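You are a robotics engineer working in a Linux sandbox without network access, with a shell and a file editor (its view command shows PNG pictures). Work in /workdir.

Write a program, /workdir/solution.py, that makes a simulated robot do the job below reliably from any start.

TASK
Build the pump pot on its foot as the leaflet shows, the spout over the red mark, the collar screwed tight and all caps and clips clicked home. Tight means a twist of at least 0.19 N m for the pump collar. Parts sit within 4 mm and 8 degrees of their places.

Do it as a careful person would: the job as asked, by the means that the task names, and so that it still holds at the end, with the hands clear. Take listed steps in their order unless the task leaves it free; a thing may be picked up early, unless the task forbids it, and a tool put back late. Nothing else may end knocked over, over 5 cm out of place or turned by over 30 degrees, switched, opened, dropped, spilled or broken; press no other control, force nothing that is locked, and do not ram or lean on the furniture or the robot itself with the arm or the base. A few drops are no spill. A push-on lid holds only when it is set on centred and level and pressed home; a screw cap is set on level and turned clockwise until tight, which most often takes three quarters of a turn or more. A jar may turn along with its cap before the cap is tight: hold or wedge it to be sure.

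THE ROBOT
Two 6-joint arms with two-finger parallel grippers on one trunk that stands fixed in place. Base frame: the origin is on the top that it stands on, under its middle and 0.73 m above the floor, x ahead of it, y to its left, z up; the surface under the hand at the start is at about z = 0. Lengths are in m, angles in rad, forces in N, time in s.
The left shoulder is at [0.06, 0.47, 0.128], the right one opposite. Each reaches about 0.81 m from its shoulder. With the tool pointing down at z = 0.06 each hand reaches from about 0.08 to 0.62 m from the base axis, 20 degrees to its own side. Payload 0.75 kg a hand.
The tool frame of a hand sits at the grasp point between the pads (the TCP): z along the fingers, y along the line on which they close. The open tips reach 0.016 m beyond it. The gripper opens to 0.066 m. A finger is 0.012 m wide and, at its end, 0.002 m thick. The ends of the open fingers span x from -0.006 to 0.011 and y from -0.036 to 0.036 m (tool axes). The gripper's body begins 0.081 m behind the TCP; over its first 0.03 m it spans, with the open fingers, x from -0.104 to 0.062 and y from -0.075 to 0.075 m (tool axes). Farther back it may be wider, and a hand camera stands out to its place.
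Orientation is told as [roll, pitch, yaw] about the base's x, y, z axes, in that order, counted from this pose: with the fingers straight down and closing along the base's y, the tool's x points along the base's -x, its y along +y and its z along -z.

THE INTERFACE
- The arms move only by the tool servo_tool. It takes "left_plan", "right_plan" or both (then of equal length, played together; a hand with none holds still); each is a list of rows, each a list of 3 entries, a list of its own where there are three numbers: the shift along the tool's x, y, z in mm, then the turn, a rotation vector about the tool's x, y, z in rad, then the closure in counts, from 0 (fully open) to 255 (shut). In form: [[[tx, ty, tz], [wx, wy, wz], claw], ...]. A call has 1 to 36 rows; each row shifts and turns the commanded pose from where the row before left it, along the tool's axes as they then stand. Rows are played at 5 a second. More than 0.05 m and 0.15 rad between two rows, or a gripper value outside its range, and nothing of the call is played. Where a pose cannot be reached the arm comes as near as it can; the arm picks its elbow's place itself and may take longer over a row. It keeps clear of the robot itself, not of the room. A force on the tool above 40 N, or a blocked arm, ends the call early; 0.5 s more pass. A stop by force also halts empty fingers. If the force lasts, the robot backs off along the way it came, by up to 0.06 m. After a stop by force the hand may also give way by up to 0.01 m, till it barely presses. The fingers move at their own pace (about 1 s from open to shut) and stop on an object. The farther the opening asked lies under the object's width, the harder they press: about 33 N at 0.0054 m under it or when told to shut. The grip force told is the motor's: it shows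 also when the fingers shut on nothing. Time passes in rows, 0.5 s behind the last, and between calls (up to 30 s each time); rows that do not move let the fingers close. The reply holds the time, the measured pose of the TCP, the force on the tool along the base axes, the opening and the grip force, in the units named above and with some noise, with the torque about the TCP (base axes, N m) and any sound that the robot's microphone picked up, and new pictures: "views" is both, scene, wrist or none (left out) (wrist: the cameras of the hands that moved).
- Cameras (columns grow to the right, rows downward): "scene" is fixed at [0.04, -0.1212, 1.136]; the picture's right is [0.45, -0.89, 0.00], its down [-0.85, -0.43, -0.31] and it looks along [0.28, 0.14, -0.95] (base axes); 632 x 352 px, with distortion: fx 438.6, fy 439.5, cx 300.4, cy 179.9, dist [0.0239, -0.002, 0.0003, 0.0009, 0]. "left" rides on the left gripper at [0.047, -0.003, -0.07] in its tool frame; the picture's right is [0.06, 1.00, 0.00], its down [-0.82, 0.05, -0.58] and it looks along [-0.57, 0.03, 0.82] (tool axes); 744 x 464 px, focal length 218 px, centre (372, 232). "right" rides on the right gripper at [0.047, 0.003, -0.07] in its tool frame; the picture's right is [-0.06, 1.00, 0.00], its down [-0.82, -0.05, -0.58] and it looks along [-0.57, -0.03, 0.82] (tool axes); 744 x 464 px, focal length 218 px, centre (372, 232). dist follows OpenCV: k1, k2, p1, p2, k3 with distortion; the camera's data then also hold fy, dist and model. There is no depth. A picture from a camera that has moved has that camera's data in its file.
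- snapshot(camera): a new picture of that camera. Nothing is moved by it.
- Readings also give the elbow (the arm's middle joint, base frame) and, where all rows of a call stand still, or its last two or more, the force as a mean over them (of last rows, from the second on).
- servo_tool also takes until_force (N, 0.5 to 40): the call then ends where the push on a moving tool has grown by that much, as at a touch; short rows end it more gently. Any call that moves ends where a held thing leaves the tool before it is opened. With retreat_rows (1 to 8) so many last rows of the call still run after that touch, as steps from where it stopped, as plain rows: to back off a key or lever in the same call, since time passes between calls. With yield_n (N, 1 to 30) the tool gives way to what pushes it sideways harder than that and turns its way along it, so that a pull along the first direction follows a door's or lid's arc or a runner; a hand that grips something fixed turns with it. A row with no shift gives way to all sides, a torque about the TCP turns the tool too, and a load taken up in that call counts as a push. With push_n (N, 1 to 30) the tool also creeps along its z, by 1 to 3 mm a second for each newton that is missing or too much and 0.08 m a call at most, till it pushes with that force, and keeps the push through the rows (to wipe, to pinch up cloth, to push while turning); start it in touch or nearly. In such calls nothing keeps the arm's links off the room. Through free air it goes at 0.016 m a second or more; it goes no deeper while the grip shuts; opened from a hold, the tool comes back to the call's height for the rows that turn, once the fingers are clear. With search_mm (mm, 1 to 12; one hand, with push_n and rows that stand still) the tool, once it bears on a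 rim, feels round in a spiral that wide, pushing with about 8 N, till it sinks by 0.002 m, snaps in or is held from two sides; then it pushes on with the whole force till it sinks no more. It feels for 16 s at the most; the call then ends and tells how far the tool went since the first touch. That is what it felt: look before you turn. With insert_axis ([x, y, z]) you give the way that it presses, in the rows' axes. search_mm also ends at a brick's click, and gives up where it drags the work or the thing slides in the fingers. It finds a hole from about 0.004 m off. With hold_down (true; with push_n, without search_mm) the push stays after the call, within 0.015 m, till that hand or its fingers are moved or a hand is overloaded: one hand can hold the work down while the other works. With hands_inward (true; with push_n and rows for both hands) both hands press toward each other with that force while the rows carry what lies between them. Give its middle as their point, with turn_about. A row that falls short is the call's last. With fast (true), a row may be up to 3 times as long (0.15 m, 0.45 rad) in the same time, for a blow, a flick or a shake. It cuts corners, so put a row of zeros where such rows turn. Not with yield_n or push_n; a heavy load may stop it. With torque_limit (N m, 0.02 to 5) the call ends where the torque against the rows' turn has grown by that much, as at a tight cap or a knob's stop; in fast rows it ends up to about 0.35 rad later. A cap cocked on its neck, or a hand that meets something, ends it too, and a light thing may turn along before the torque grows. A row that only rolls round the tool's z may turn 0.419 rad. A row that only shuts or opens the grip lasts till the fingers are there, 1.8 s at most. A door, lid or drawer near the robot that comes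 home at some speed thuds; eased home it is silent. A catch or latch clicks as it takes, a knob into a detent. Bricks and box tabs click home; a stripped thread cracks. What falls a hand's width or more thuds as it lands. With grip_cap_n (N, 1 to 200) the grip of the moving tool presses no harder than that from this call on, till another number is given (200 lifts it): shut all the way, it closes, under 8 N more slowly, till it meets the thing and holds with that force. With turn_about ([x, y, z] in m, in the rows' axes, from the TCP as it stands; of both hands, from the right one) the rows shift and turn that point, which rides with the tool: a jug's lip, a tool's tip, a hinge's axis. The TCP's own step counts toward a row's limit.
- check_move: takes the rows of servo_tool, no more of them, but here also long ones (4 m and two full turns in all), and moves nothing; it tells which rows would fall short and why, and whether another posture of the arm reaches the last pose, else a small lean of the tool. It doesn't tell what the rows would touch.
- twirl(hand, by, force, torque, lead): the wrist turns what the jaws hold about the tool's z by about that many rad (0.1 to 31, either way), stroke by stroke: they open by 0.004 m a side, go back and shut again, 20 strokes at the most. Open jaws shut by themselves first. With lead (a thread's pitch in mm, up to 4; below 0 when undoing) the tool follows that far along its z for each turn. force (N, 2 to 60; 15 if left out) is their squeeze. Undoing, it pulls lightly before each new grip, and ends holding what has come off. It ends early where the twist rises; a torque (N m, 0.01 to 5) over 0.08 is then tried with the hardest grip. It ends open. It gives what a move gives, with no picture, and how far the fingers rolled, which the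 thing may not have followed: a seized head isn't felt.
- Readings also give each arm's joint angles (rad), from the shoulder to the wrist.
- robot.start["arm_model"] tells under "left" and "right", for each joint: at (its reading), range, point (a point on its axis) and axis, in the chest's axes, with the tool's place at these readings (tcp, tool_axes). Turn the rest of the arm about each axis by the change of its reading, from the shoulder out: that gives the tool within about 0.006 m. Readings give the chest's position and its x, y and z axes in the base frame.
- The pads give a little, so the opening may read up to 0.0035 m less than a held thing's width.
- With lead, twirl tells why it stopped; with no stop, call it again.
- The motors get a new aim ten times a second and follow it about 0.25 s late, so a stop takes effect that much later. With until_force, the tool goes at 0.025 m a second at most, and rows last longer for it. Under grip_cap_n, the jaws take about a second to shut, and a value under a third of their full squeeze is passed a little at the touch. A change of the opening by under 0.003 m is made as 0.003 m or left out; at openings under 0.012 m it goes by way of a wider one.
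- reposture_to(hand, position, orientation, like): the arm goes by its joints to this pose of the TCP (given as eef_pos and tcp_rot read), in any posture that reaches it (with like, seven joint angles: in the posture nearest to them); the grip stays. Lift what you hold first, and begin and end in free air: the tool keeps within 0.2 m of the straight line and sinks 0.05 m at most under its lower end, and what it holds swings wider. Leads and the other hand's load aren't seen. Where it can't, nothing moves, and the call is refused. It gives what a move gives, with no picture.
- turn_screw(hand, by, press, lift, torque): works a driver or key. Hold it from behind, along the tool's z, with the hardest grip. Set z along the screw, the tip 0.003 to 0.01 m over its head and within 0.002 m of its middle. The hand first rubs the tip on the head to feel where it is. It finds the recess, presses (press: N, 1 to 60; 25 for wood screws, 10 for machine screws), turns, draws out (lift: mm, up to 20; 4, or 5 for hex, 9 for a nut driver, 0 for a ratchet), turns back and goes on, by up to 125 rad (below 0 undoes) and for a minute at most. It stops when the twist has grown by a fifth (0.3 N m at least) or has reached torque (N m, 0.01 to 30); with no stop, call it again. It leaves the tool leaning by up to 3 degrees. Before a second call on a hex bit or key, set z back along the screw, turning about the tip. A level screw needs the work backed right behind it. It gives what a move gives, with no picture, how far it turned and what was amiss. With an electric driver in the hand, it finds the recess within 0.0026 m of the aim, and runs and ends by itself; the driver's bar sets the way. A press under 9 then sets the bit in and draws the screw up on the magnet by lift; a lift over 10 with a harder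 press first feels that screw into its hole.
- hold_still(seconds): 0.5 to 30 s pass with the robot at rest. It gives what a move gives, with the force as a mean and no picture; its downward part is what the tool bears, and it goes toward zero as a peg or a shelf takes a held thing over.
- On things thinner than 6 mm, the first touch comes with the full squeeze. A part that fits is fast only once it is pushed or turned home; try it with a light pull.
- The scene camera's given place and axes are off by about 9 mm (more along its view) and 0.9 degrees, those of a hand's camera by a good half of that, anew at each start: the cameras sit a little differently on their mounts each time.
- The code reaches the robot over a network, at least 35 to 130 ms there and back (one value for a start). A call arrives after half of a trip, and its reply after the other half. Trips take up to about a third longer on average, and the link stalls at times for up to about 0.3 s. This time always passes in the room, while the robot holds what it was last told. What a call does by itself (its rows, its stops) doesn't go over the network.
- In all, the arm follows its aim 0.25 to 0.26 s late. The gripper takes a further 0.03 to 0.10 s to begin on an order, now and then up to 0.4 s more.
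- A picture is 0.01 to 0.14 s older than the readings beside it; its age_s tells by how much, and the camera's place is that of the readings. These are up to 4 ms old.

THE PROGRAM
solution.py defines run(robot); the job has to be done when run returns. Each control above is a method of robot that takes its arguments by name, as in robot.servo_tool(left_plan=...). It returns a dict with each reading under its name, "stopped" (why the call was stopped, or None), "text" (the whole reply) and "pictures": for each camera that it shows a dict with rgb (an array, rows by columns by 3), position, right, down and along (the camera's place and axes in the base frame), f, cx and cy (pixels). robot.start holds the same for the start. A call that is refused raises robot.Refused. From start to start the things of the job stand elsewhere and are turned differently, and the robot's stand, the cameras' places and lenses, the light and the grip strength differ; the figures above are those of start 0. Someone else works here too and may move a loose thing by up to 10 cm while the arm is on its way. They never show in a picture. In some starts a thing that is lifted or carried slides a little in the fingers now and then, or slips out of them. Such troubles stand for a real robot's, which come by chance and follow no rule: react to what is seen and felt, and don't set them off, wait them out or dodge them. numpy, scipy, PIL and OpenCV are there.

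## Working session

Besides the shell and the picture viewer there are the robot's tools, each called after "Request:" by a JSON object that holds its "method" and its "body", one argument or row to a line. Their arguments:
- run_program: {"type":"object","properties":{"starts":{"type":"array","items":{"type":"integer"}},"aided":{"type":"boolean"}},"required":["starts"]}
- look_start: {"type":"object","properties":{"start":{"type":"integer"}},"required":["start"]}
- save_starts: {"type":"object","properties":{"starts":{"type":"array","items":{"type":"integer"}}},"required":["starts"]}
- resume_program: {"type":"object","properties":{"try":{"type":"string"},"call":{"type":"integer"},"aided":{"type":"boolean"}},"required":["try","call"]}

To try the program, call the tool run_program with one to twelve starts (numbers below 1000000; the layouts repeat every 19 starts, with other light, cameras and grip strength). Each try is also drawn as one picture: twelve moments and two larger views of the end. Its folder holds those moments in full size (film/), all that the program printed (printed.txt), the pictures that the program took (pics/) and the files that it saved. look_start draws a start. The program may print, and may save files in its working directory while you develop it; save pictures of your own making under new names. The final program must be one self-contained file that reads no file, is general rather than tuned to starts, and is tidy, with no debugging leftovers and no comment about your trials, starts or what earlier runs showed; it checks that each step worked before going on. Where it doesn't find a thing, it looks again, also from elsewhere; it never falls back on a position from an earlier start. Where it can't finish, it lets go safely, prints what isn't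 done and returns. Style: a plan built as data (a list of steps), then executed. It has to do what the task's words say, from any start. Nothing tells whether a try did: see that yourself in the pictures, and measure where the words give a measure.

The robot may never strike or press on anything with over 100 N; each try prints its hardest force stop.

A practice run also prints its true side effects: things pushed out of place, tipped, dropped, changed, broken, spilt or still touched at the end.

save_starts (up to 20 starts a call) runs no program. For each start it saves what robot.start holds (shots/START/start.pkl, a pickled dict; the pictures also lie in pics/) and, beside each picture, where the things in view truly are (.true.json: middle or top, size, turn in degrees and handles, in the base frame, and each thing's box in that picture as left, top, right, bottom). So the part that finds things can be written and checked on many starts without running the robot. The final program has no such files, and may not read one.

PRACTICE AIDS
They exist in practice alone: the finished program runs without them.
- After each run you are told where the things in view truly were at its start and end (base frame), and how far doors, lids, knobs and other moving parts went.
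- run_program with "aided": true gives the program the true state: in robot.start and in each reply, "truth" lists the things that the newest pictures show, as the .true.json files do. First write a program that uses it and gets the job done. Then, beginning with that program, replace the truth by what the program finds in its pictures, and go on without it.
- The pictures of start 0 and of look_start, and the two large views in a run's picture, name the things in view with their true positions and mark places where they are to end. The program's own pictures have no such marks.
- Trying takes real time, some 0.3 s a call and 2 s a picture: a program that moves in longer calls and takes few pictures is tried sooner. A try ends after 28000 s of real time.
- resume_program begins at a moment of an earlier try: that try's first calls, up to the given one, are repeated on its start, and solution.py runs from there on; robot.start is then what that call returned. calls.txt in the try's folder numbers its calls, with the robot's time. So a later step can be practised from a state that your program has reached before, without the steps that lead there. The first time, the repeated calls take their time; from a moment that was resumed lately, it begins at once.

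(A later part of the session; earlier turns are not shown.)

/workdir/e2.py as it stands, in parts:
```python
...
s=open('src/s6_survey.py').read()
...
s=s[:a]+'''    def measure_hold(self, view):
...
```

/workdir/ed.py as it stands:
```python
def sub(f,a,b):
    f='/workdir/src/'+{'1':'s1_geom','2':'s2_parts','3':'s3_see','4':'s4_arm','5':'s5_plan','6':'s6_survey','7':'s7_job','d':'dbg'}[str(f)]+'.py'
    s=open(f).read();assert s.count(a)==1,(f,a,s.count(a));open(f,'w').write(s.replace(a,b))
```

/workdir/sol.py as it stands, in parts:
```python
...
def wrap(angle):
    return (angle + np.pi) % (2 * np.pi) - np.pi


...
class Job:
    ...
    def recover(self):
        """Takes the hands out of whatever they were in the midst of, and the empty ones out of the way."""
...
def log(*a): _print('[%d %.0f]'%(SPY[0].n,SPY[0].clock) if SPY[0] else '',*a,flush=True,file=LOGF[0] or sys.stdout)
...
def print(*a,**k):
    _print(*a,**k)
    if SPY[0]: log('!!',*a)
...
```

```bash
cd /workdir && cat src/s4_arm.py src/s5_plan.py
```

```text
# ---------------------------------------------------------------- the arms

UPPER_ARM, UPPER_BEND, FOREARM, HAND = np.hypot(0.3, 0.06), np.arctan2(0.06, 0.3), 0.3, 0.2
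JOINT_LOW = np.array([-2.9, -1.7, 0.42, -2.93, 0.22, -2.93])        # the wrist is never straightened
JOINT_HIGH = np.array([2.9, 1.15, 3.0, 2.93, 2.08, 2.93])
STIFFNESS = np.array([170.0, 230.0, 300.0, 60.0, 80.0, 20.0])                       # N m / rad
FRICTION = np.array([1.5, 16, 5.5, 1.5, 5, 2]) / 1000       # how far a moving joint lags behind its aim
SAG = np.array([0, -5, 0, 2, 0, 0]) / 1000
NEAR_ENOUGH = np.array([1.5, 4, 3, 3, 3, 4]) / 1000
SHUT, EMPTY = 255, 0.0013        # the closure of a grip, and the width under which it holds nothing
ROLL_PITCH_YAW_ZERO = np.diag([-1.0, 1.0, -1.0])


def hand_balls(width):
    """Balls (x, y, z, radius) that fill the hand, with the room that each piece of it is to be given."""
    balls = [(x, y, z, 0.008) for x in (-0.012, 0.011) for y in np.linspace(-0.071, 0.071, 10)
             for z in (-0.079, -0.091)]
    balls += [(0.047, 0, -0.079, 0.019), (-0.085, 0, -0.114, 0.035), (-0.05, 0, -0.118, 0.027),
              (-0.028, 0, -0.086, 0.02), (-0.016, 0, -0.116, 0.034), (-0.01, 0, -0.157, 0.046),
              (0, 0, -0.2, 0.047)]
    for back in (0.002, 0.007, 0.014, 0.024, 0.038, 0.054, 0.07, 0.083):
        inner, outer = 0.07 * back, min(0.44 * back + 0.0005, 0.028)
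        radius = (outer - inner) / 2
        low, high = max(-0.0021 - 0.36 * back, -0.029), min(0.0083 + 0.24 * back, 0.026)
        balls += [(x, side * (width / 2 + inner + radius), 0.016 - back, radius + 0.03 * back)
                  for side in (-1, 1) for x in np.linspace(low + radius, high - radius, 3)]
    return np.array(balls)


class Arm:
    """One arm. Its joint angles q are those that it reads; poses are true ones, by way of the calibration."""

    def __init__(self, robot, side):
        self.robot, self.side = robot, side
        self.sign = -1 if side == "left" else 1
        self.shoulder = np.array([0.06, -0.47 * self.sign, 0.128])
        self.home = np.array([0.0, -0.35, 1.75, 0.0, 1.55, 0.0])
        self.errors = np.zeros(17)      # joint offsets, tilt and shift of the base, turn and shift of the camera
        self.sag, self.way = SAG.copy(), np.zeros(6)
        self.read(robot.start)
        self.aim, self.claw = self.q.copy(), 0
        self.mount = inv(self.links(self.q)[2]) @ camera_pose(robot.start["pictures"][side])
        self.table = None               # the colour of the table to its camera
        self.clicks = 0                 # how many were heard while it moved, less the pops of clips that came apart
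        self.barred = []                # postures that it could not be taken to
        self.adrift = False             # whether it has been stopped since its aim was last known exactly

    # ---- kinematics

    def links(self, q):
        """The poses of upper arm, forearm and tool of an arm without errors."""
        q = np.moveaxis(q, -1, 0)
        upper = shift(*self.shoulder) @ turn(Z, self.sign * q[0]) @ turn(Y, q[1])
        fore = upper @ shift(0.06, 0, 0.3) @ turn(Y, q[2])
        wrist = turn(Z, self.sign * q[3]) @ turn(Y, q[4]) @ turn(Z, self.sign * q[5])
        return upper, fore, fore @ shift(z=FOREARM) @ wrist @ shift(z=HAND)

    def solve(self, T):
        """The joint angles of an arm without errors; NaN where T is out of reach."""
        wrist = T[..., :3, 3] - T[..., :3, 2] * HAND - self.shoulder
        heading = np.arctan2(wrist[..., 1], wrist[..., 0])
        cosine = ((wrist ** 2).sum(-1) - UPPER_ARM ** 2 - FOREARM ** 2) / (2 * UPPER_ARM * FOREARM)
        bend = np.arccos(np.clip(cosine, -1, 1))
        lean = (np.arctan2(norm(wrist[..., :2]), wrist[..., 2])
                - np.arctan2(FOREARM * np.sin(bend), UPPER_ARM + FOREARM * np.cos(bend)))
        M = turn(Y, -lean - bend) @ turn(Z, -heading) @ T
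        roll = self.sign * np.arctan2(M[..., 1, 2], M[..., 0, 2])
        spin = self.sign * np.arctan2(M[..., 2, 1], -M[..., 2, 0])
        q = np.stack([self.sign * heading, lean - UPPER_BEND, bend + UPPER_BEND, roll,
                      np.arccos(np.clip(M[..., 2, 2], -1, 1)), spin], -1)
        return np.where((abs(cosine) < 1)[..., None], q, np.nan)

    def base(self, errors):
        return shift(*self.shoulder) @ twist(np.r_[errors[6:8], 0, errors[8:11]]) @ shift(*-self.shoulder)

    def tool(self, q=None, errors=None):
        q, errors = self.q if q is None else q, self.errors if errors is None else errors
        return self.base(errors) @ self.links(q + errors[:6])[2]

    def lens(self, errors=None):
        """The camera in the tool's frame."""
        return self.mount @ twist((self.errors if errors is None else errors)[11:])

    def joints(self, T):
        """The joint angles that bring the tool to T; NaN where there are none."""
        q = self.solve(inv(self.base(self.errors)) @ T) - self.errors[:6]
        return np.where(((q > JOINT_LOW) & (q < JOINT_HIGH)).all(-1)[..., None], q, np.nan)

    def balls(self, q, in_hand):
        """The middles and radii of balls that fill the arm and those given in the tool's frame."""
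        upper, fore, tool = (self.base(self.errors) @ link for link in self.links(q + self.errors[:6]))
        on_upper = np.array([(0, 0, 0.12, 0.05), (0, 0, 0.19, 0.045), (0, 0, 0.25, 0.045), (0, 0, 0.3, 0.05)])
        on_fore = np.c_[np.zeros((6, 2)), np.linspace(0, 0.25, 6), (0.06, 0.05, 0.04, 0.04, 0.045, 0.045)]
        sets = ((upper, on_upper), (fore, on_fore), (tool, in_hand))
        middles = [balls[:, :3] @ np.swapaxes(T[..., :3, :3], -1, -2) + T[..., None, :3, 3] for T, balls in sets]
        return np.concatenate(middles, -2), np.concatenate([balls[:, 3] for _, balls in sets])

    def give(self, point, wrench):
        """How far the aim has to lie beyond the joints for the tool to exert a torque and force at a point."""
        T = self.tool()
        motions = [untwist(shift(*-point) @ self.tool(self.q + step) @ inv(T) @ shift(*point)) / 1e-4
                   for step in np.eye(6) * 1e-4]
        return np.array(motions) @ wrench / STIFFNESS

    # ---- motion

    def read(self, reply):
        rotation = Rotation.from_euler("xyz", reply[self.side + "_tcp_rot"]).as_matrix() @ ROLL_PITCH_YAW_ZERO
        coarse = np.array(reply[self.side + "_joint angles"])[[0, 1, 3, 4, 5, 6]]
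        fine = self.solve(pose(rotation, reply[self.side + "_eef_pos"]))
        self.q = fine if abs(fine - coarse).max() < 0.03 else coarse
        self.clock, self.width = reply["clock"], reply[self.side + "_width"]
        self.force = np.array(reply[self.side + "_force"])
        self.torque = np.array(reply[self.side + "_ft_torque"])

    def send(self, rows, **options):
        """Has the robot play rows, unless it foresees that they would fall short; gives its reply."""
        plan = {self.side + "_plan": rows}
        with suppress(self.robot.Refused):
            if len(rows) < 5 or "hand would fall short" not in self.robot.check_move(**plan)["text"]:
                return self.robot.servo_tool(**plan, **options)
        return None

    def play(self, aims, again=4, **options):
        """Sends the motors through a list of joint aims, one row each unless they lie too far apart."""
        qs = [self.aim]
        for aim in aims:
            step = abs(aim - qs[-1])
            count = int(max(step.sum() / 0.14, step @ [0.8, 0.8, 0.5, 0.2, 0.2, 0] / 0.048)) + 1
            move = untwist(inv(self.links(qs[-1])[2]) @ self.links(aim)[2])
            if norm(move[:3]) < 0.145 and norm(move[3:]) < 0.048 and step.max() < 0.16:
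                count = 1
            qs.extend(np.linspace(qs[-1], aim, count + 1)[1:])
        poses = self.links(np.array(qs))[2]
        moves = [untwist(inv(a) @ b) for a, b in zip(poses, poses[1:])]
        rows = [[(move[3:] * 1000).tolist(), move[:3].tolist(), self.claw] for move in moves]
        for first in range(0, len(rows), 36):
            reply = self.send(rows[first:first + 36], **options)
            if reply is None:
                self.barred.append(qs[-1])
                raise NoWay(f"the {self.side} arm cannot go that way")
            self.read(reply)
            self.aim = qs[min(first + 36, len(rows))]
            self.clicks += sum(line.count("snap") + line.count("click") - line.count("pop")
                               for line in reply["text"].splitlines() if line.startswith("heard"))
            if reply["stopped"]:
                self.aim, self.adrift = self.q.copy(), True
                if "left the tool" not in reply["text"] or not again:
                    self.barred.append(self.q)
                    raise Trouble(f"the {self.side} arm was stopped: {reply['stopped']}")
                self.play([self.aim], again // 2)       # a soft part may only seem to have left: the width tells
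                return self.play(qs[min(norm(qs - self.q).argmin() + 1, len(rows)):], again - 1, **options)
            if "out of reach" in reply["text"] or abs(self.q - self.aim).max() > 0.15:
                self.aim, self.adrift = self.q + self.sag + self.way * FRICTION, True
                self.barred.append(self.q)
                raise Trouble(f"the {self.side} arm did not get where it was sent")
            if self.claw == SHUT and self.width < EMPTY:
                self.claw -= 1
                raise Trouble(f"the {self.side} hand is empty")
        return reply

    def travel(self, waypoints, pace=1.0):
        """Goes through joint angles, gently at both ends, leading each joint by the lag of its friction."""
        path = np.vstack([np.linspace(a, b, 21)[:-1] for a, b in zip([self.q] + waypoints, waypoints)] + waypoints[-1:])
        tools = self.links(path)[2]
        effort = np.maximum(norm(np.diff(tools[:, :3, 3], axis=0)) / 0.04, norm(np.diff(path, axis=0)) / 0.13) / pace
        done = np.r_[0, np.cumsum(effort + 1e-9)]
        count = int(done[-1] + min(done[-1] * 2, 3)) + 1
        speed = np.minimum(np.minimum(np.arange(count) + 1, np.arange(count, 0, -1) * 0.7), 3)
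        marks = np.cumsum(speed) / speed.sum() * done[-1]
        qs = np.array([np.interp(marks, done, column) for column in path.T]).T
        aims = []
        for before, q in zip(np.vstack([self.q, qs]), qs):
            self.way = np.where(abs(q - before) > NEAR_ENOUGH / count, np.sign(q - before), self.way)
            aims.append(q + self.sag + self.way * FRICTION)
        self.play(aims)

    def learn(self, wanted, gain):
        self.sag = np.clip(self.sag + gain * np.clip(wanted - self.q, -0.008, 0.008), SAG - 0.035, SAG + 0.035)

    def reach(self, T):
        q = self.joints(T)
        if np.isnan(q).any():
            raise NoWay(f"the {self.side} arm cannot reach that far")
        return q

    def glide(self, T, pace=0.5):
        """Moves the tool to T along a straight line."""
        start = self.tool()
        move = untwist(inv(start) @ T)
        count = int(max(norm(move[3:]) / 0.015, norm(move[:3]) / 0.1)) + 1
        qs = [self.reach(start @ twist(move * (k + 1) / count)) for k in range(count)]
        if abs(np.diff([self.q] + qs, axis=0)).max() > 0.8:
            raise NoWay(f"the {self.side} wrist would have to swing round")
        self.travel(qs, pace)
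        self.learn(qs[-1], 0.3)

    def nudge(self, T, gain=0.5, beyond=0.0):
        """One small step toward T; in free air it learns how the joints sag."""
        wanted = self.reach(T)
        moving = abs(wanted - self.q) > NEAR_ENOUGH
        self.way = np.where(moving, np.sign(wanted - self.q), self.way)
        self.play([wanted + self.sag + self.way * FRICTION + beyond])
        self.learn(wanted, gain * (moving | (FRICTION < 0.003)))

    def settle(self, T, point=PAD, within=0.0005, tries=8, upright=0.4):
        """Nudges till a point of the tool lies where it does at T; a miss in height counts by the share upright."""
        for attempt in range(tries):
            now = self.tool()
            miss = apply(T, point) - apply(now, point)
            if max(norm(miss * [1, 1, upright]), 0.06 * norm(untwist(inv(now) @ T)[:3])) < within * (1 + attempt / 8):
                break
            self.nudge(T)

    def relax(self):
        """Stays where it is, and pushes no more."""
        self.play([self.q + self.sag + self.way * FRICTION])

    def regain(self):
        """After a stop, it is not known just where the motors aim: this sets their aim anew."""
        T = self.links(self.q + SAG)[2]
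        angles = Rotation.from_matrix(T[:3, :3] @ ROLL_PITCH_YAW_ZERO).as_euler("xyz")
        with suppress(self.robot.Refused):
            reply = self.robot.reposture_to(hand=self.side, position=T[:3, 3].tolist(), orientation=angles.tolist(),
                                            like=np.insert(self.q, 2, 0).tolist())
            self.aim, self.sag, self.adrift = self.q + SAG, SAG.copy(), False
            self.read(reply)

    def jaws(self, width, squeeze=200):
        self.claw = int(np.clip(round(SHUT * (1 - width / FULL_OPEN)), 0, SHUT))
        self.play([self.aim], grip_cap_n=squeeze)


# ---------------------------------------------------------------- where things are, and ways between them

BACK_OFF = 0.055        # how far behind a grasp the hand comes in from and goes back to
RISE = 0.04             # from how high a part is set down on the table
ROOMY = 0.016           # how much wider than a part the fingers come in
PALM_ROOM = 0.19        # how far the robot keeps a hand from the foot of its own arm
STROKE = 5              # the length of a stroke round the collar, in 24ths of a turn
MAST = Shape([(0, 0), (50, 0), (50, 50), (42, 62), (38, 105), (0, 105)],
             [box(-26, 26, -26, 26, 95, 96) + box(-260, -100, -60, 60, 699, 700)])
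ARM_BASE = Shape([(0, 0), (105, 0), (105, 22), (75, 22), (75, 85), (62, 185), (0, 185)])
LEAFLET = Shape(blocks=[[(x, y, z) for x, z in ((8, 121), (8, 138), (159, 400), (210, 400), (210, 121))
                         for y in (-228, 228)], box(-3, 10, -228, 228, 121, 138)])
# The wall, the cartons and the neighbours' things, as they stand from the shelf.
ROOM = Shape(blocks=[box(205, 400, -1200, 1200, 0, 900), box(95, 210, -600, 560, 0, 80),
                     box(-70, 210, -1200, -655, 0, 450), box(-700, 0, -1200, -745, 0, 300),
                     box(-195, -135, -750, -660, 0, 145), box(-700, 210, 600, 1200, 0, 60),
                     box(-260, 210, 620, 1200, 0, 260), box(-700, 210, 760, 1200, 0, 450)])
# What the arms keep out of till they have seen the table.
UNSEEN = Shape(blocks=[box(-100, 900, -900, 900, 0, 150), box(-100, 900, 660, 900, 0, 450),
                       box(-100, 900, -900, -660, 0, 450),
                       [(x, y, z) for x, z in ((470, 140), (620, 400), (900, 400), (900, 140)) for y in (-300, 400)]])


@dataclass
class Hold:
    """A way to hold a part at one place."""
    arm: Arm
    grasp: np.ndarray       # the tool in the part's frame
< truncated lines 264-312 >
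... - self.at[name])[:2, 3]))
        if name == "shoulder":
            axis, foot = shift(*T[:2, 3]), self.at["foot"]
            self.move_pot(axis @ turn(Z, yaw_of(inv(self.at[name]) @ T)) @ inv(axis))
            self.at["foot"] = foot

    def load(self, arm):
        """Balls in the tool's frame for the hand as it is, with what it holds."""
        balls = hand_balls(arm.width)
        if arm in self.held:
            name, grasp = self.held[arm]
            points = apply(inv(grasp), PARTS[name].shape.points)
            balls = np.vstack([balls, np.c_[points, np.zeros(len(points))]])
        return balls

    def clearance(self, arm, q, in_hand, things=None, mind_other=True, most=0.03):
        """The gap between an arm and all else for each row of joint angles, as far as it is under most."""
        middles, radii = arm.balls(q, in_hand)
        gaps = np.minimum(middles[..., 2] - radii, most)
        gaps[:, :4] = most
        corner0, corner1 = middles.min((0, 1)), middles.max((0, 1))
        for shape, T in self.fixtures() + (self.things() if things is None else things):
            middle = apply(T, shape.middle)
            if norm(middle - np.clip(middle, corner0, corner1)) < shape.radius + most + 0.06:
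                local = apply(inv(T), middles)
                near = np.maximum(shape.low - local, local - shape.high).max(-1) < radii + most
                near[:, :4] &= shape is not ARM_BASE
                gaps[near] = np.minimum(gaps[near], shape.distance(local[near]) - radii[np.nonzero(near)[1]])
        own = norm(middles[:, 10:, None] - middles[:, None, :3]).min(-1) - radii[10:] - 0.04
        gaps[:, 10:] = np.minimum(gaps[:, 10:], own)
        palm = (arm.tool(q) @ (-0.013, 0, -0.074, 1))[:, :3] - arm.shoulder * [1, 1, 0.48]
        gaps[:, 0] = np.minimum(np.hypot(norm(palm[:, :2]), np.maximum(palm[:, 2], 0)) - PALM_ROOM, most)
        if mind_other:
            other = self.other(arm)
            centres, sizes = other.balls(other.q, self.load(other))
            near = norm(centres - np.clip(centres, corner0, corner1)) < sizes + most + 0.06
            for centre, size in zip(centres[near], sizes[near]):
                gaps = np.minimum(gaps, norm(middles - centre) - radii - size)
        return gaps.min(1)

    def route(self, arm, goal, margin=0.02):
        """Waypoints from where the arm is to the goal that keep clear of everything: ways grow from both ends."""
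        in_hand = self.load(arm)
        ends = np.array([arm.q, goal])
        end_gaps, end_tools, care = self.clearance(arm, ends, in_hand), arm.tool(ends), 1.0

        def has_room(qs):
            away = norm(arm.tool(qs)[:, None, :3, 3] - end_tools[:, :3, 3])
            needed = np.minimum((end_gaps - 0.002 + 0.15 * care * away).min(1), margin * (0.4 + 0.6 * care))
            return self.clearance(arm, qs, in_hand) > needed

        def is_clear(a, b):
            path = np.linspace(a, b, int(abs(a - b) @ [3, 3, 2, 1, 1, 1] / 0.15) + 3)
            return all(has_room(path[k::3]).all() for k in range(3))

        if is_clear(*ends):
            return [goal]
        ways = [[arm.q]], [[goal]]
        for attempt in range(500):
            wild, care = min(attempt / 40, 1.0), np.clip(1.5 - attempt / 120, 0.1, 1)
            own, others = ways[::1 if attempt % 2 else -1]
            way = own[int(len(own) * RANDOM.uniform() ** 0.6)]
            T = arm.tool(way[-1])
            moves = (UP * RANDOM.uniform(0, 0.12, (12, 1)) + RANDOM.normal(0, 0.05 * wild, (12, 3))
                     + unit((arm.shoulder - T[:3, 3]) * [1, 1, 0]) * RANDOM.uniform(0, 0.1 * wild, (12, 1)))
            vias = arm.joints(np.array([shift(*move) @ T for move in moves * RANDOM.uniform(0.3, 1.2)]))
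            if RANDOM.uniform() < 0.4 * wild:
                toward = arm.home if RANDOM.uniform() < 0.5 else others[0][0]
                vias = way[-1] + (toward - way[-1]) * RANDOM.uniform(0, 1, (12, 6)) * RANDOM.uniform(0.2, 1)
            vias = vias[np.isfinite(vias).all(1)]
            via = next((via for via in vias[has_room(vias)][:2] if is_clear(way[-1], via)), None) if len(vias) else None
            if via is None:
                continue
            own.append(way + [via])
            for other in sorted(others, key=lambda other: norm(other[-1] - via))[:2]:
                if is_clear(via, other[-1]):
                    path = (own[-1] + other[::-1])[::1 if attempt % 2 else -1]
                    for k in range(len(path) - 2, 0, -1):
                        if is_clear(path[k - 1], path[k + 1]):
                            del path[k]
                    return path[1:]
        raise NoWay(f"the {arm.side} arm has no free way")

    def way_out(self, arm):
        """Where the hand has most room to go with what it has just picked up: straight up, or back as it came."""
        T, back = arm.tool(), -arm.tool()[:3, 2]
        moves = [unit(UP + back * share) * 0.035 for share in (0, 1, 4)]
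        qs = [arm.joints(np.array([shift(*move * share) @ T for share in (0.4, 0.7, 1)])) for move in moves]
        gaps = [-1 if np.isnan(q).any() else self.clearance(arm, q, self.load(arm), most=0.015).sum() for q in qs]
        return shift(*moves[np.argmax(gaps)]) @ T

    def go(self, arm, q):
        arm.travel(self.route(arm, q), 0.7 if arm in self.held else 1.0)
        if arm.adrift:
            arm.regain()

    def park(self, arm):
        if abs(arm.q - arm.home)[:3].max() > 0.1:
            self.go(arm, arm.home)

    def rate(self, arm, tools, width, way, things, slack=0.0, carried=()):
        """The cost of each tool pose, with the ways from it: back along the fingers, and by the given shift.

        What is carried stays behind on the first way, and goes along on the second.
        """
        flat = tools.reshape(-1, 4, 4)
        qs = arm.joints(np.array([flat, flat @ shift(z=-BACK_OFF), shift(*way) @ flat, flat @ shift(z=-0.02),
                                  shift(z=way[2] / 2) @ flat]))
        q = qs[0]
        spare = np.minimum(qs - JOINT_LOW, JOINT_HIGH - qs)
        strain = (3 * np.exp(-(qs[..., 4] / 0.3) ** 2) + 5 * np.exp(-spare[..., 2] / 0.17)
                  + 4 * np.exp(-spare.min(-1) / 0.05)).max(0)
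        cost = strain + 0.15 * q[:, 3] ** 2 + 0.04 * q[:, 5] ** 2 + 5 * np.maximum(abs(qs - q).max((0, 2)) - 0.6, 0)
        cost += sum(5 * (norm(q - barred) < 0.4) for barred in arm.barred)
        cost, gap = np.nan_to_num(cost, nan=np.inf), np.full(len(q), np.inf)
        for station, behind in zip(qs, (carried, carried, (), carried, ())):
            live = np.isfinite(cost) & (gap > 0)
            if live.any():
                gaps = self.clearance(arm, station[live], hand_balls(width), [*things, *behind], False, 0.012)
                gap[live] = np.minimum(gap[live], gaps + slack + self.slack)
        return np.where(gap > 0, cost + 0.004 / (abs(gap) + 0.002), np.inf).reshape(tools.shape[:-2])

    def rate_grasps(self, arm, name, T, way, room, alike=np.eye(4)):
        """The cost of each grasp of a part at T, with the fingers that much wider than the part."""
        part = PARTS[name]
        costs = np.empty(part.grasps.shape[:2])
        for width in np.unique(part.widths):
            kinds = part.widths == width
            costs[kinds] = self.rate(arm, T @ alike @ part.grasps[kinds], opening_for(width, room), way,
                                     self.things([name]), carried=[(part.shape, T)])
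        return costs + 0.6 * part.slants[:, None] ** 2

    def rate_closing(self, arm, name, alike):
        """Bars the grasps of a thin wall in which the fingers would shut on a part of the pot as well."""
        part, T = PARTS[name], self.at[name]
        costs, thin = np.zeros(part.grasps.shape[:2]), part.widths < 0.005
        if thin.any() and norm((T - self.at["foot"])[:2, 3]) < 0.03:
            pot = [(PARTS[one].shape, self.at[one]) for one in self.pot]
            costs[thin] = 20 * np.isinf(self.rate(arm, T @ alike @ part.grasps[thin], 0.006, UP * 0, pot))
        return costs

    def best_hold(self, name, arm, taking, setting=np.zeros((1, 1)), alike=np.eye(4), room=ROOMY):
        """The cheapest grasp that does at both ends, by their costs."""
        part = PARTS[name]
        total = taking + (setting if part.keyed else setting.min(1, keepdims=True))
        kind, spin = np.unravel_index(total.argmin(), total.shape)
        return Hold(arm, part.grasps[kind, spin], part.widths[kind], total[kind, spin], alike, room)

    def turned_to_suit(self, arm, goal, way):
        """The goal of the held part, turned about its axis as suits the arm best."""
        name, grasp = self.held[arm]
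        part = PARTS[name]
        goals = goal @ turn(Z, np.arange(1 if part.keyed else part.spins) * 2 * np.pi / part.spins)
        costs = self.rate(arm, goals @ grasp, opening_for(arm.width, 0.006), way, self.things(), 0.003)
        if not np.isfinite(costs.min()):
            raise NoRoom(f"the hand has no room to set the {name} down")
        moves = np.array([untwist(inv(arm.tool()) @ T) for T in goals @ grasp])
        return goals[(costs + 20 * norm(moves[:, :3])
                      * (norm((arm.tool() @ inv(grasp) - goal)[:2, 3]) < 0.02)).argmin()]

    def lying_on(self, name):
        """The loose part, if any, that lies across this one."""
        shape = PARTS[name].shape
        for other, T in self.at.items():
            if other != name and other not in self.pot and PARTS[other].pinches and name not in self.pot:
                points = apply(T, PARTS[other].shape.wire(0.005))
                if T[:3, 2] @ UP < 0.9 and min(shape.distance(apply(inv(shift(z=z) @ self.at[name]), points)).min()
                                               for z in (0.005, 0.01, 0.02)) < 0:
                    return other
        return None

    def screwing_holds(self):
        """A grasp on the tower, and one on the collar for the other hand from which it is free to make a stroke."""
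        shoulder, collar = self.at["shoulder"], self.at["collar"]
        tower, part, pairs = PARTS["tower"], PARTS["collar"], []
        for arm in self.arms:
            helper = self.other(arm)
            holding = self.rate(helper, shoulder @ tower.grasps, FULL_OPEN, UP * 0, self.things())
            turning = self.rate_grasps(arm, "collar", collar, UP * 0.02, 0.006)
            turning = np.max([np.roll(turning, k, 1) for k in range(STROKE + 1)], 0)
            for kind, spin in best_of(turning, 12):
                grasps = part.grasps[kind, np.arange(spin, spin - STROKE - 1, -1)]
                qs = arm.joints(collar @ grasps)
                if not abs(np.diff(qs, axis=0)).max() < 0.8:
                    continue
                middles, radii = arm.balls(qs, hand_balls(FULL_OPEN))
                for index in best_of(holding, 30):
                    centres, sizes = helper.balls(helper.joints(shoulder @ tower.grasps[index]), hand_balls(FULL_OPEN))
                    gap = (norm(middles[:, :, None] - centres) - radii[:, None] - sizes).min()
                    if gap > 0.004:
                        pairs.append((turning[kind, spin] + holding[index] + 0.02 / gap,
                                      Hold(helper, tower.grasps[index], tower.widths[0], 0, np.eye(4), ROOMY),
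                                      Hold(arm, grasps[0], part.widths[0], 0, np.eye(4), ROOMY)))
        if not pairs:
            raise Trouble("the hands have no room to screw the collar on")
        return min(pairs, key=lambda pair: pair[0])[1:]

    def free_spots(self, name, rest, count):
        """Poses in which the part can be put on the table, with room round it, where both arms reach."""
        part = PARTS[name]
        spots = np.c_[RANDOM.uniform((0.12, -0.3), (0.42, 0.3), (600, 2)), np.full(600, 0.006)]
        angles = RANDOM.uniform(0, 2 * np.pi, 600)
        outline = apply(rest, part.shape.points[::len(part.shape.points) // 40 + 1])
        points = (outline @ turn(Z, -angles)[:, :3, :3] + spots[:, None]).reshape(-1, 3)
        room = np.full(len(points), 0.05)
        for shape, T in self.fixtures() + self.things([name]):
            near = norm(points - apply(T, shape.middle)) < shape.radius + 0.05
            room[near] = np.minimum(room[near], shape.distance(apply(inv(T), points[near])))
            if shape.radius < part.shape.radius:
                room.reshape(600, -1)[norm(spots - T[:3, 3]) < norm(outline[:, :2]).max()] = 0
        room = room.reshape(600, -1).min(1)
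        order = np.argsort(0.06 * abs(spots[:, 1]) - room + RANDOM.uniform(0, 0.02, 600))
        return [shift(*spots[k, :2]) @ turn(Z, angles[k]) @ rest for k in order if room[k] > 0.01][:count]

    def next_move(self, name, stages, goal=None, ways=None):
        """How to take a part, and where to set it down if it has no goal or no one grasp brings it there.

        The list of stages gathers the places that lead on to the goal: (place, costs of the grasps, further cost).
        """
        part, starts = PARTS[name], []
        for alike in (np.eye(4),) + part.alike:
            room = ROOMY + 2 * norm(apply(alike, UP * part.shape.high[2])[:2])
            starts += [(arm, alike, room, 40 * (room - ROOMY) + self.rate_closing(arm, name, alike)
                        + self.rate_grasps(arm, name, self.at[name], UP * part.rise, room, alike)) for arm in self.arms]

        def best_of_stages(starts):
            return min(((hold.cost * (1 if stop is None else 0.5) + further, hold, stop)
                        for arm, alike, room, first in starts for stop, costs, further in stages
                        for hold in [self.best_hold(name, arm, first, costs[arm], alike, room)]),
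                       key=lambda move: move[0], default=(np.inf, None, None))

        if goal is not None and not stages:
            stages.append((None, {arm: self.rate_grasps(arm, name, goal, way, 0.008) + part.weak
                                  for arm, way in ways.items()}, 0))
        by_stages = not part.tippy or self.slack > 0.005 or tilt_of(self.at[name]) > 0.5
        for good_enough in (4.5, 12, 1e9) if by_stages else ():
            for rest in part.rests:
                for spot in self.free_spots(name, rest, 16) if best_of_stages(starts)[0] > good_enough else []:
                    there = {arm: self.rate_grasps(arm, name, spot, UP * RISE, ROOMY) for arm in self.arms}
                    onward = best_of_stages([(arm, np.eye(4), ROOMY, there[arm]) for arm in self.arms])[0]
                    if goal is None or np.isfinite(onward):
                        stages.append((spot, there, 1 + (0 if goal is None else onward)))
        cost, hold, stop = best_of_stages(starts)
        if np.isfinite(cost):
            return hold, stop
        self.slack += 0.002
        if self.slack > 0.005:
            raise Trouble(f"no hand can take the {name}")
        stages.clear()
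        return self.next_move(name, stages, goal, ways)
```

```bash
cd /workdir && python - <<'E'
from ed import sub
sub(1,'''def wrap(angle):
    return (angle + np.pi) % (2 * np.pi) - np.pi


''','')
sub(7,'''DRAG = 2.5              # the force that a hand reads as it goes down through free air
''','''DRAG = 2.5              # the force that a hand reads as it goes down through free air
MISHAPS = (Trouble, ValueError, LookupError)        # the last two: where too little shows to reckon with
''')
sub(7,'''            except (Trouble, ValueError, LookupError) as trouble:       # also where too little shows to reckon with
''','''            except MISHAPS as trouble:
''')
sub(7,'''                except Trouble:
                    self.recover()''','''                except MISHAPS:
                    self.recover()''')
E
cat > mkclean <<'E'
#!/bin/bash
cd /workdir; cat src/s[0-9]*.py | grep -v '# DEV' > solution.py; python -c "import solution; print('ok', len(solution.PLAN))"; awk 'length>120' solution.py; grep -n -i "log(\|truth\|open(\|pickle\|trial\|start [0-9]" solution.py | grep -v "np.log"
E
chmod +x mkclean; ./mkclean; wc solution.py; cat src/s[0-9]*.py src/dbg.py > sol.py; OMP_NUM_THREADS=1 timeout 100 python kin.py 7 | cut -c1-60 | tr '\n' ';'; cp -r src src_bak12; cp solution.py sol_042.py; ls STOP; df -h /workdir | tail -1
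```

```text
ok 23
  2349  15717 126854 solution.py
7 1 ball ring    OK  f0 ['l 1.5 p0'] gap 8 t36 cpu 0.4;7 2 bottom pan   OK  f0 ['l 1.3 p0'] gap 16 t72 cpu 0.6;7 3 pivot cap    OK  f0 ['l 1.2 p0'] gap 15 t116 cpu 0.5;7 4 liner seat   OK  f0 ['l 2.9 p30'] gap 5 t156 cpu 0.6;7 5 glass liner  OK  f0 ['l 1.1 p0'] gap 20 t194 cpu 0.9;7 6 steel jacket OK  f0 ['l d219 s21', 'l d240 s23', 'l 2.3 ;7 7 steel jacket OK  f0 ['l lean 1.20 q [0.1, 0.3, 1.8, 1.1,;7 8 trim band    OK  f0 ['l 1.4 p15'] gap 16 t362 cpu 1.2;7 9 neck seal    OK  f0 ['r 1.5 p7', 'l 1.5 p0'] gap 17 t450;7 10 shoulder     OK  f0 ['l 1.6 p0'] gap 25 t504 cpu 0.9;7 11 riser tube   OK  f0 ['l 2.1 p45'] gap 24 t549 cpu 0.8;7 12 shoulder     OK  f0 ['l d199 s4', 'l d206 s64'] gap 21 ;7 13 spout        OK  f0 ['l d178 s55', 'l d177 s20', 'l 3.2;7 14 bellows      OK  f0 ['r 0.8 p0', 'l 1.2 p0'] gap 16 t75;7 15 spring       OK  f0 ['r 0.9 p15', 'l 1.1 p0'] gap 22 t8;7 16 push plate   OK  f0 ['l 1.8 p30'] gap 15 t882 cpu 0.4;7 17 collar       OK  f0 ['r 1.2 p0', 'l 1.3 p0'] gap 21 t96;7 18 collar       OK  f0 [] gap 13 t1166 cpu 1.5;7 19 press cap    OK  f0 ['r 1.6 p15', 'l 1.4 p0'] gap 15 t1;7 20 shoulder     OK  f0 ['l d245 s38', 'l d218 s29'] gap 27;7 21 handle       OK  f0 ['l 1.6 p20', 'NO VIEW', 'r d224 s3;7 22 handle       OK  f0 ['r d236 s52', 'l d212 s57', 'l d19;/dev/vda        252G   16G   66G  20% /
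ls: cannot access 'STOP': No such file or directory
```

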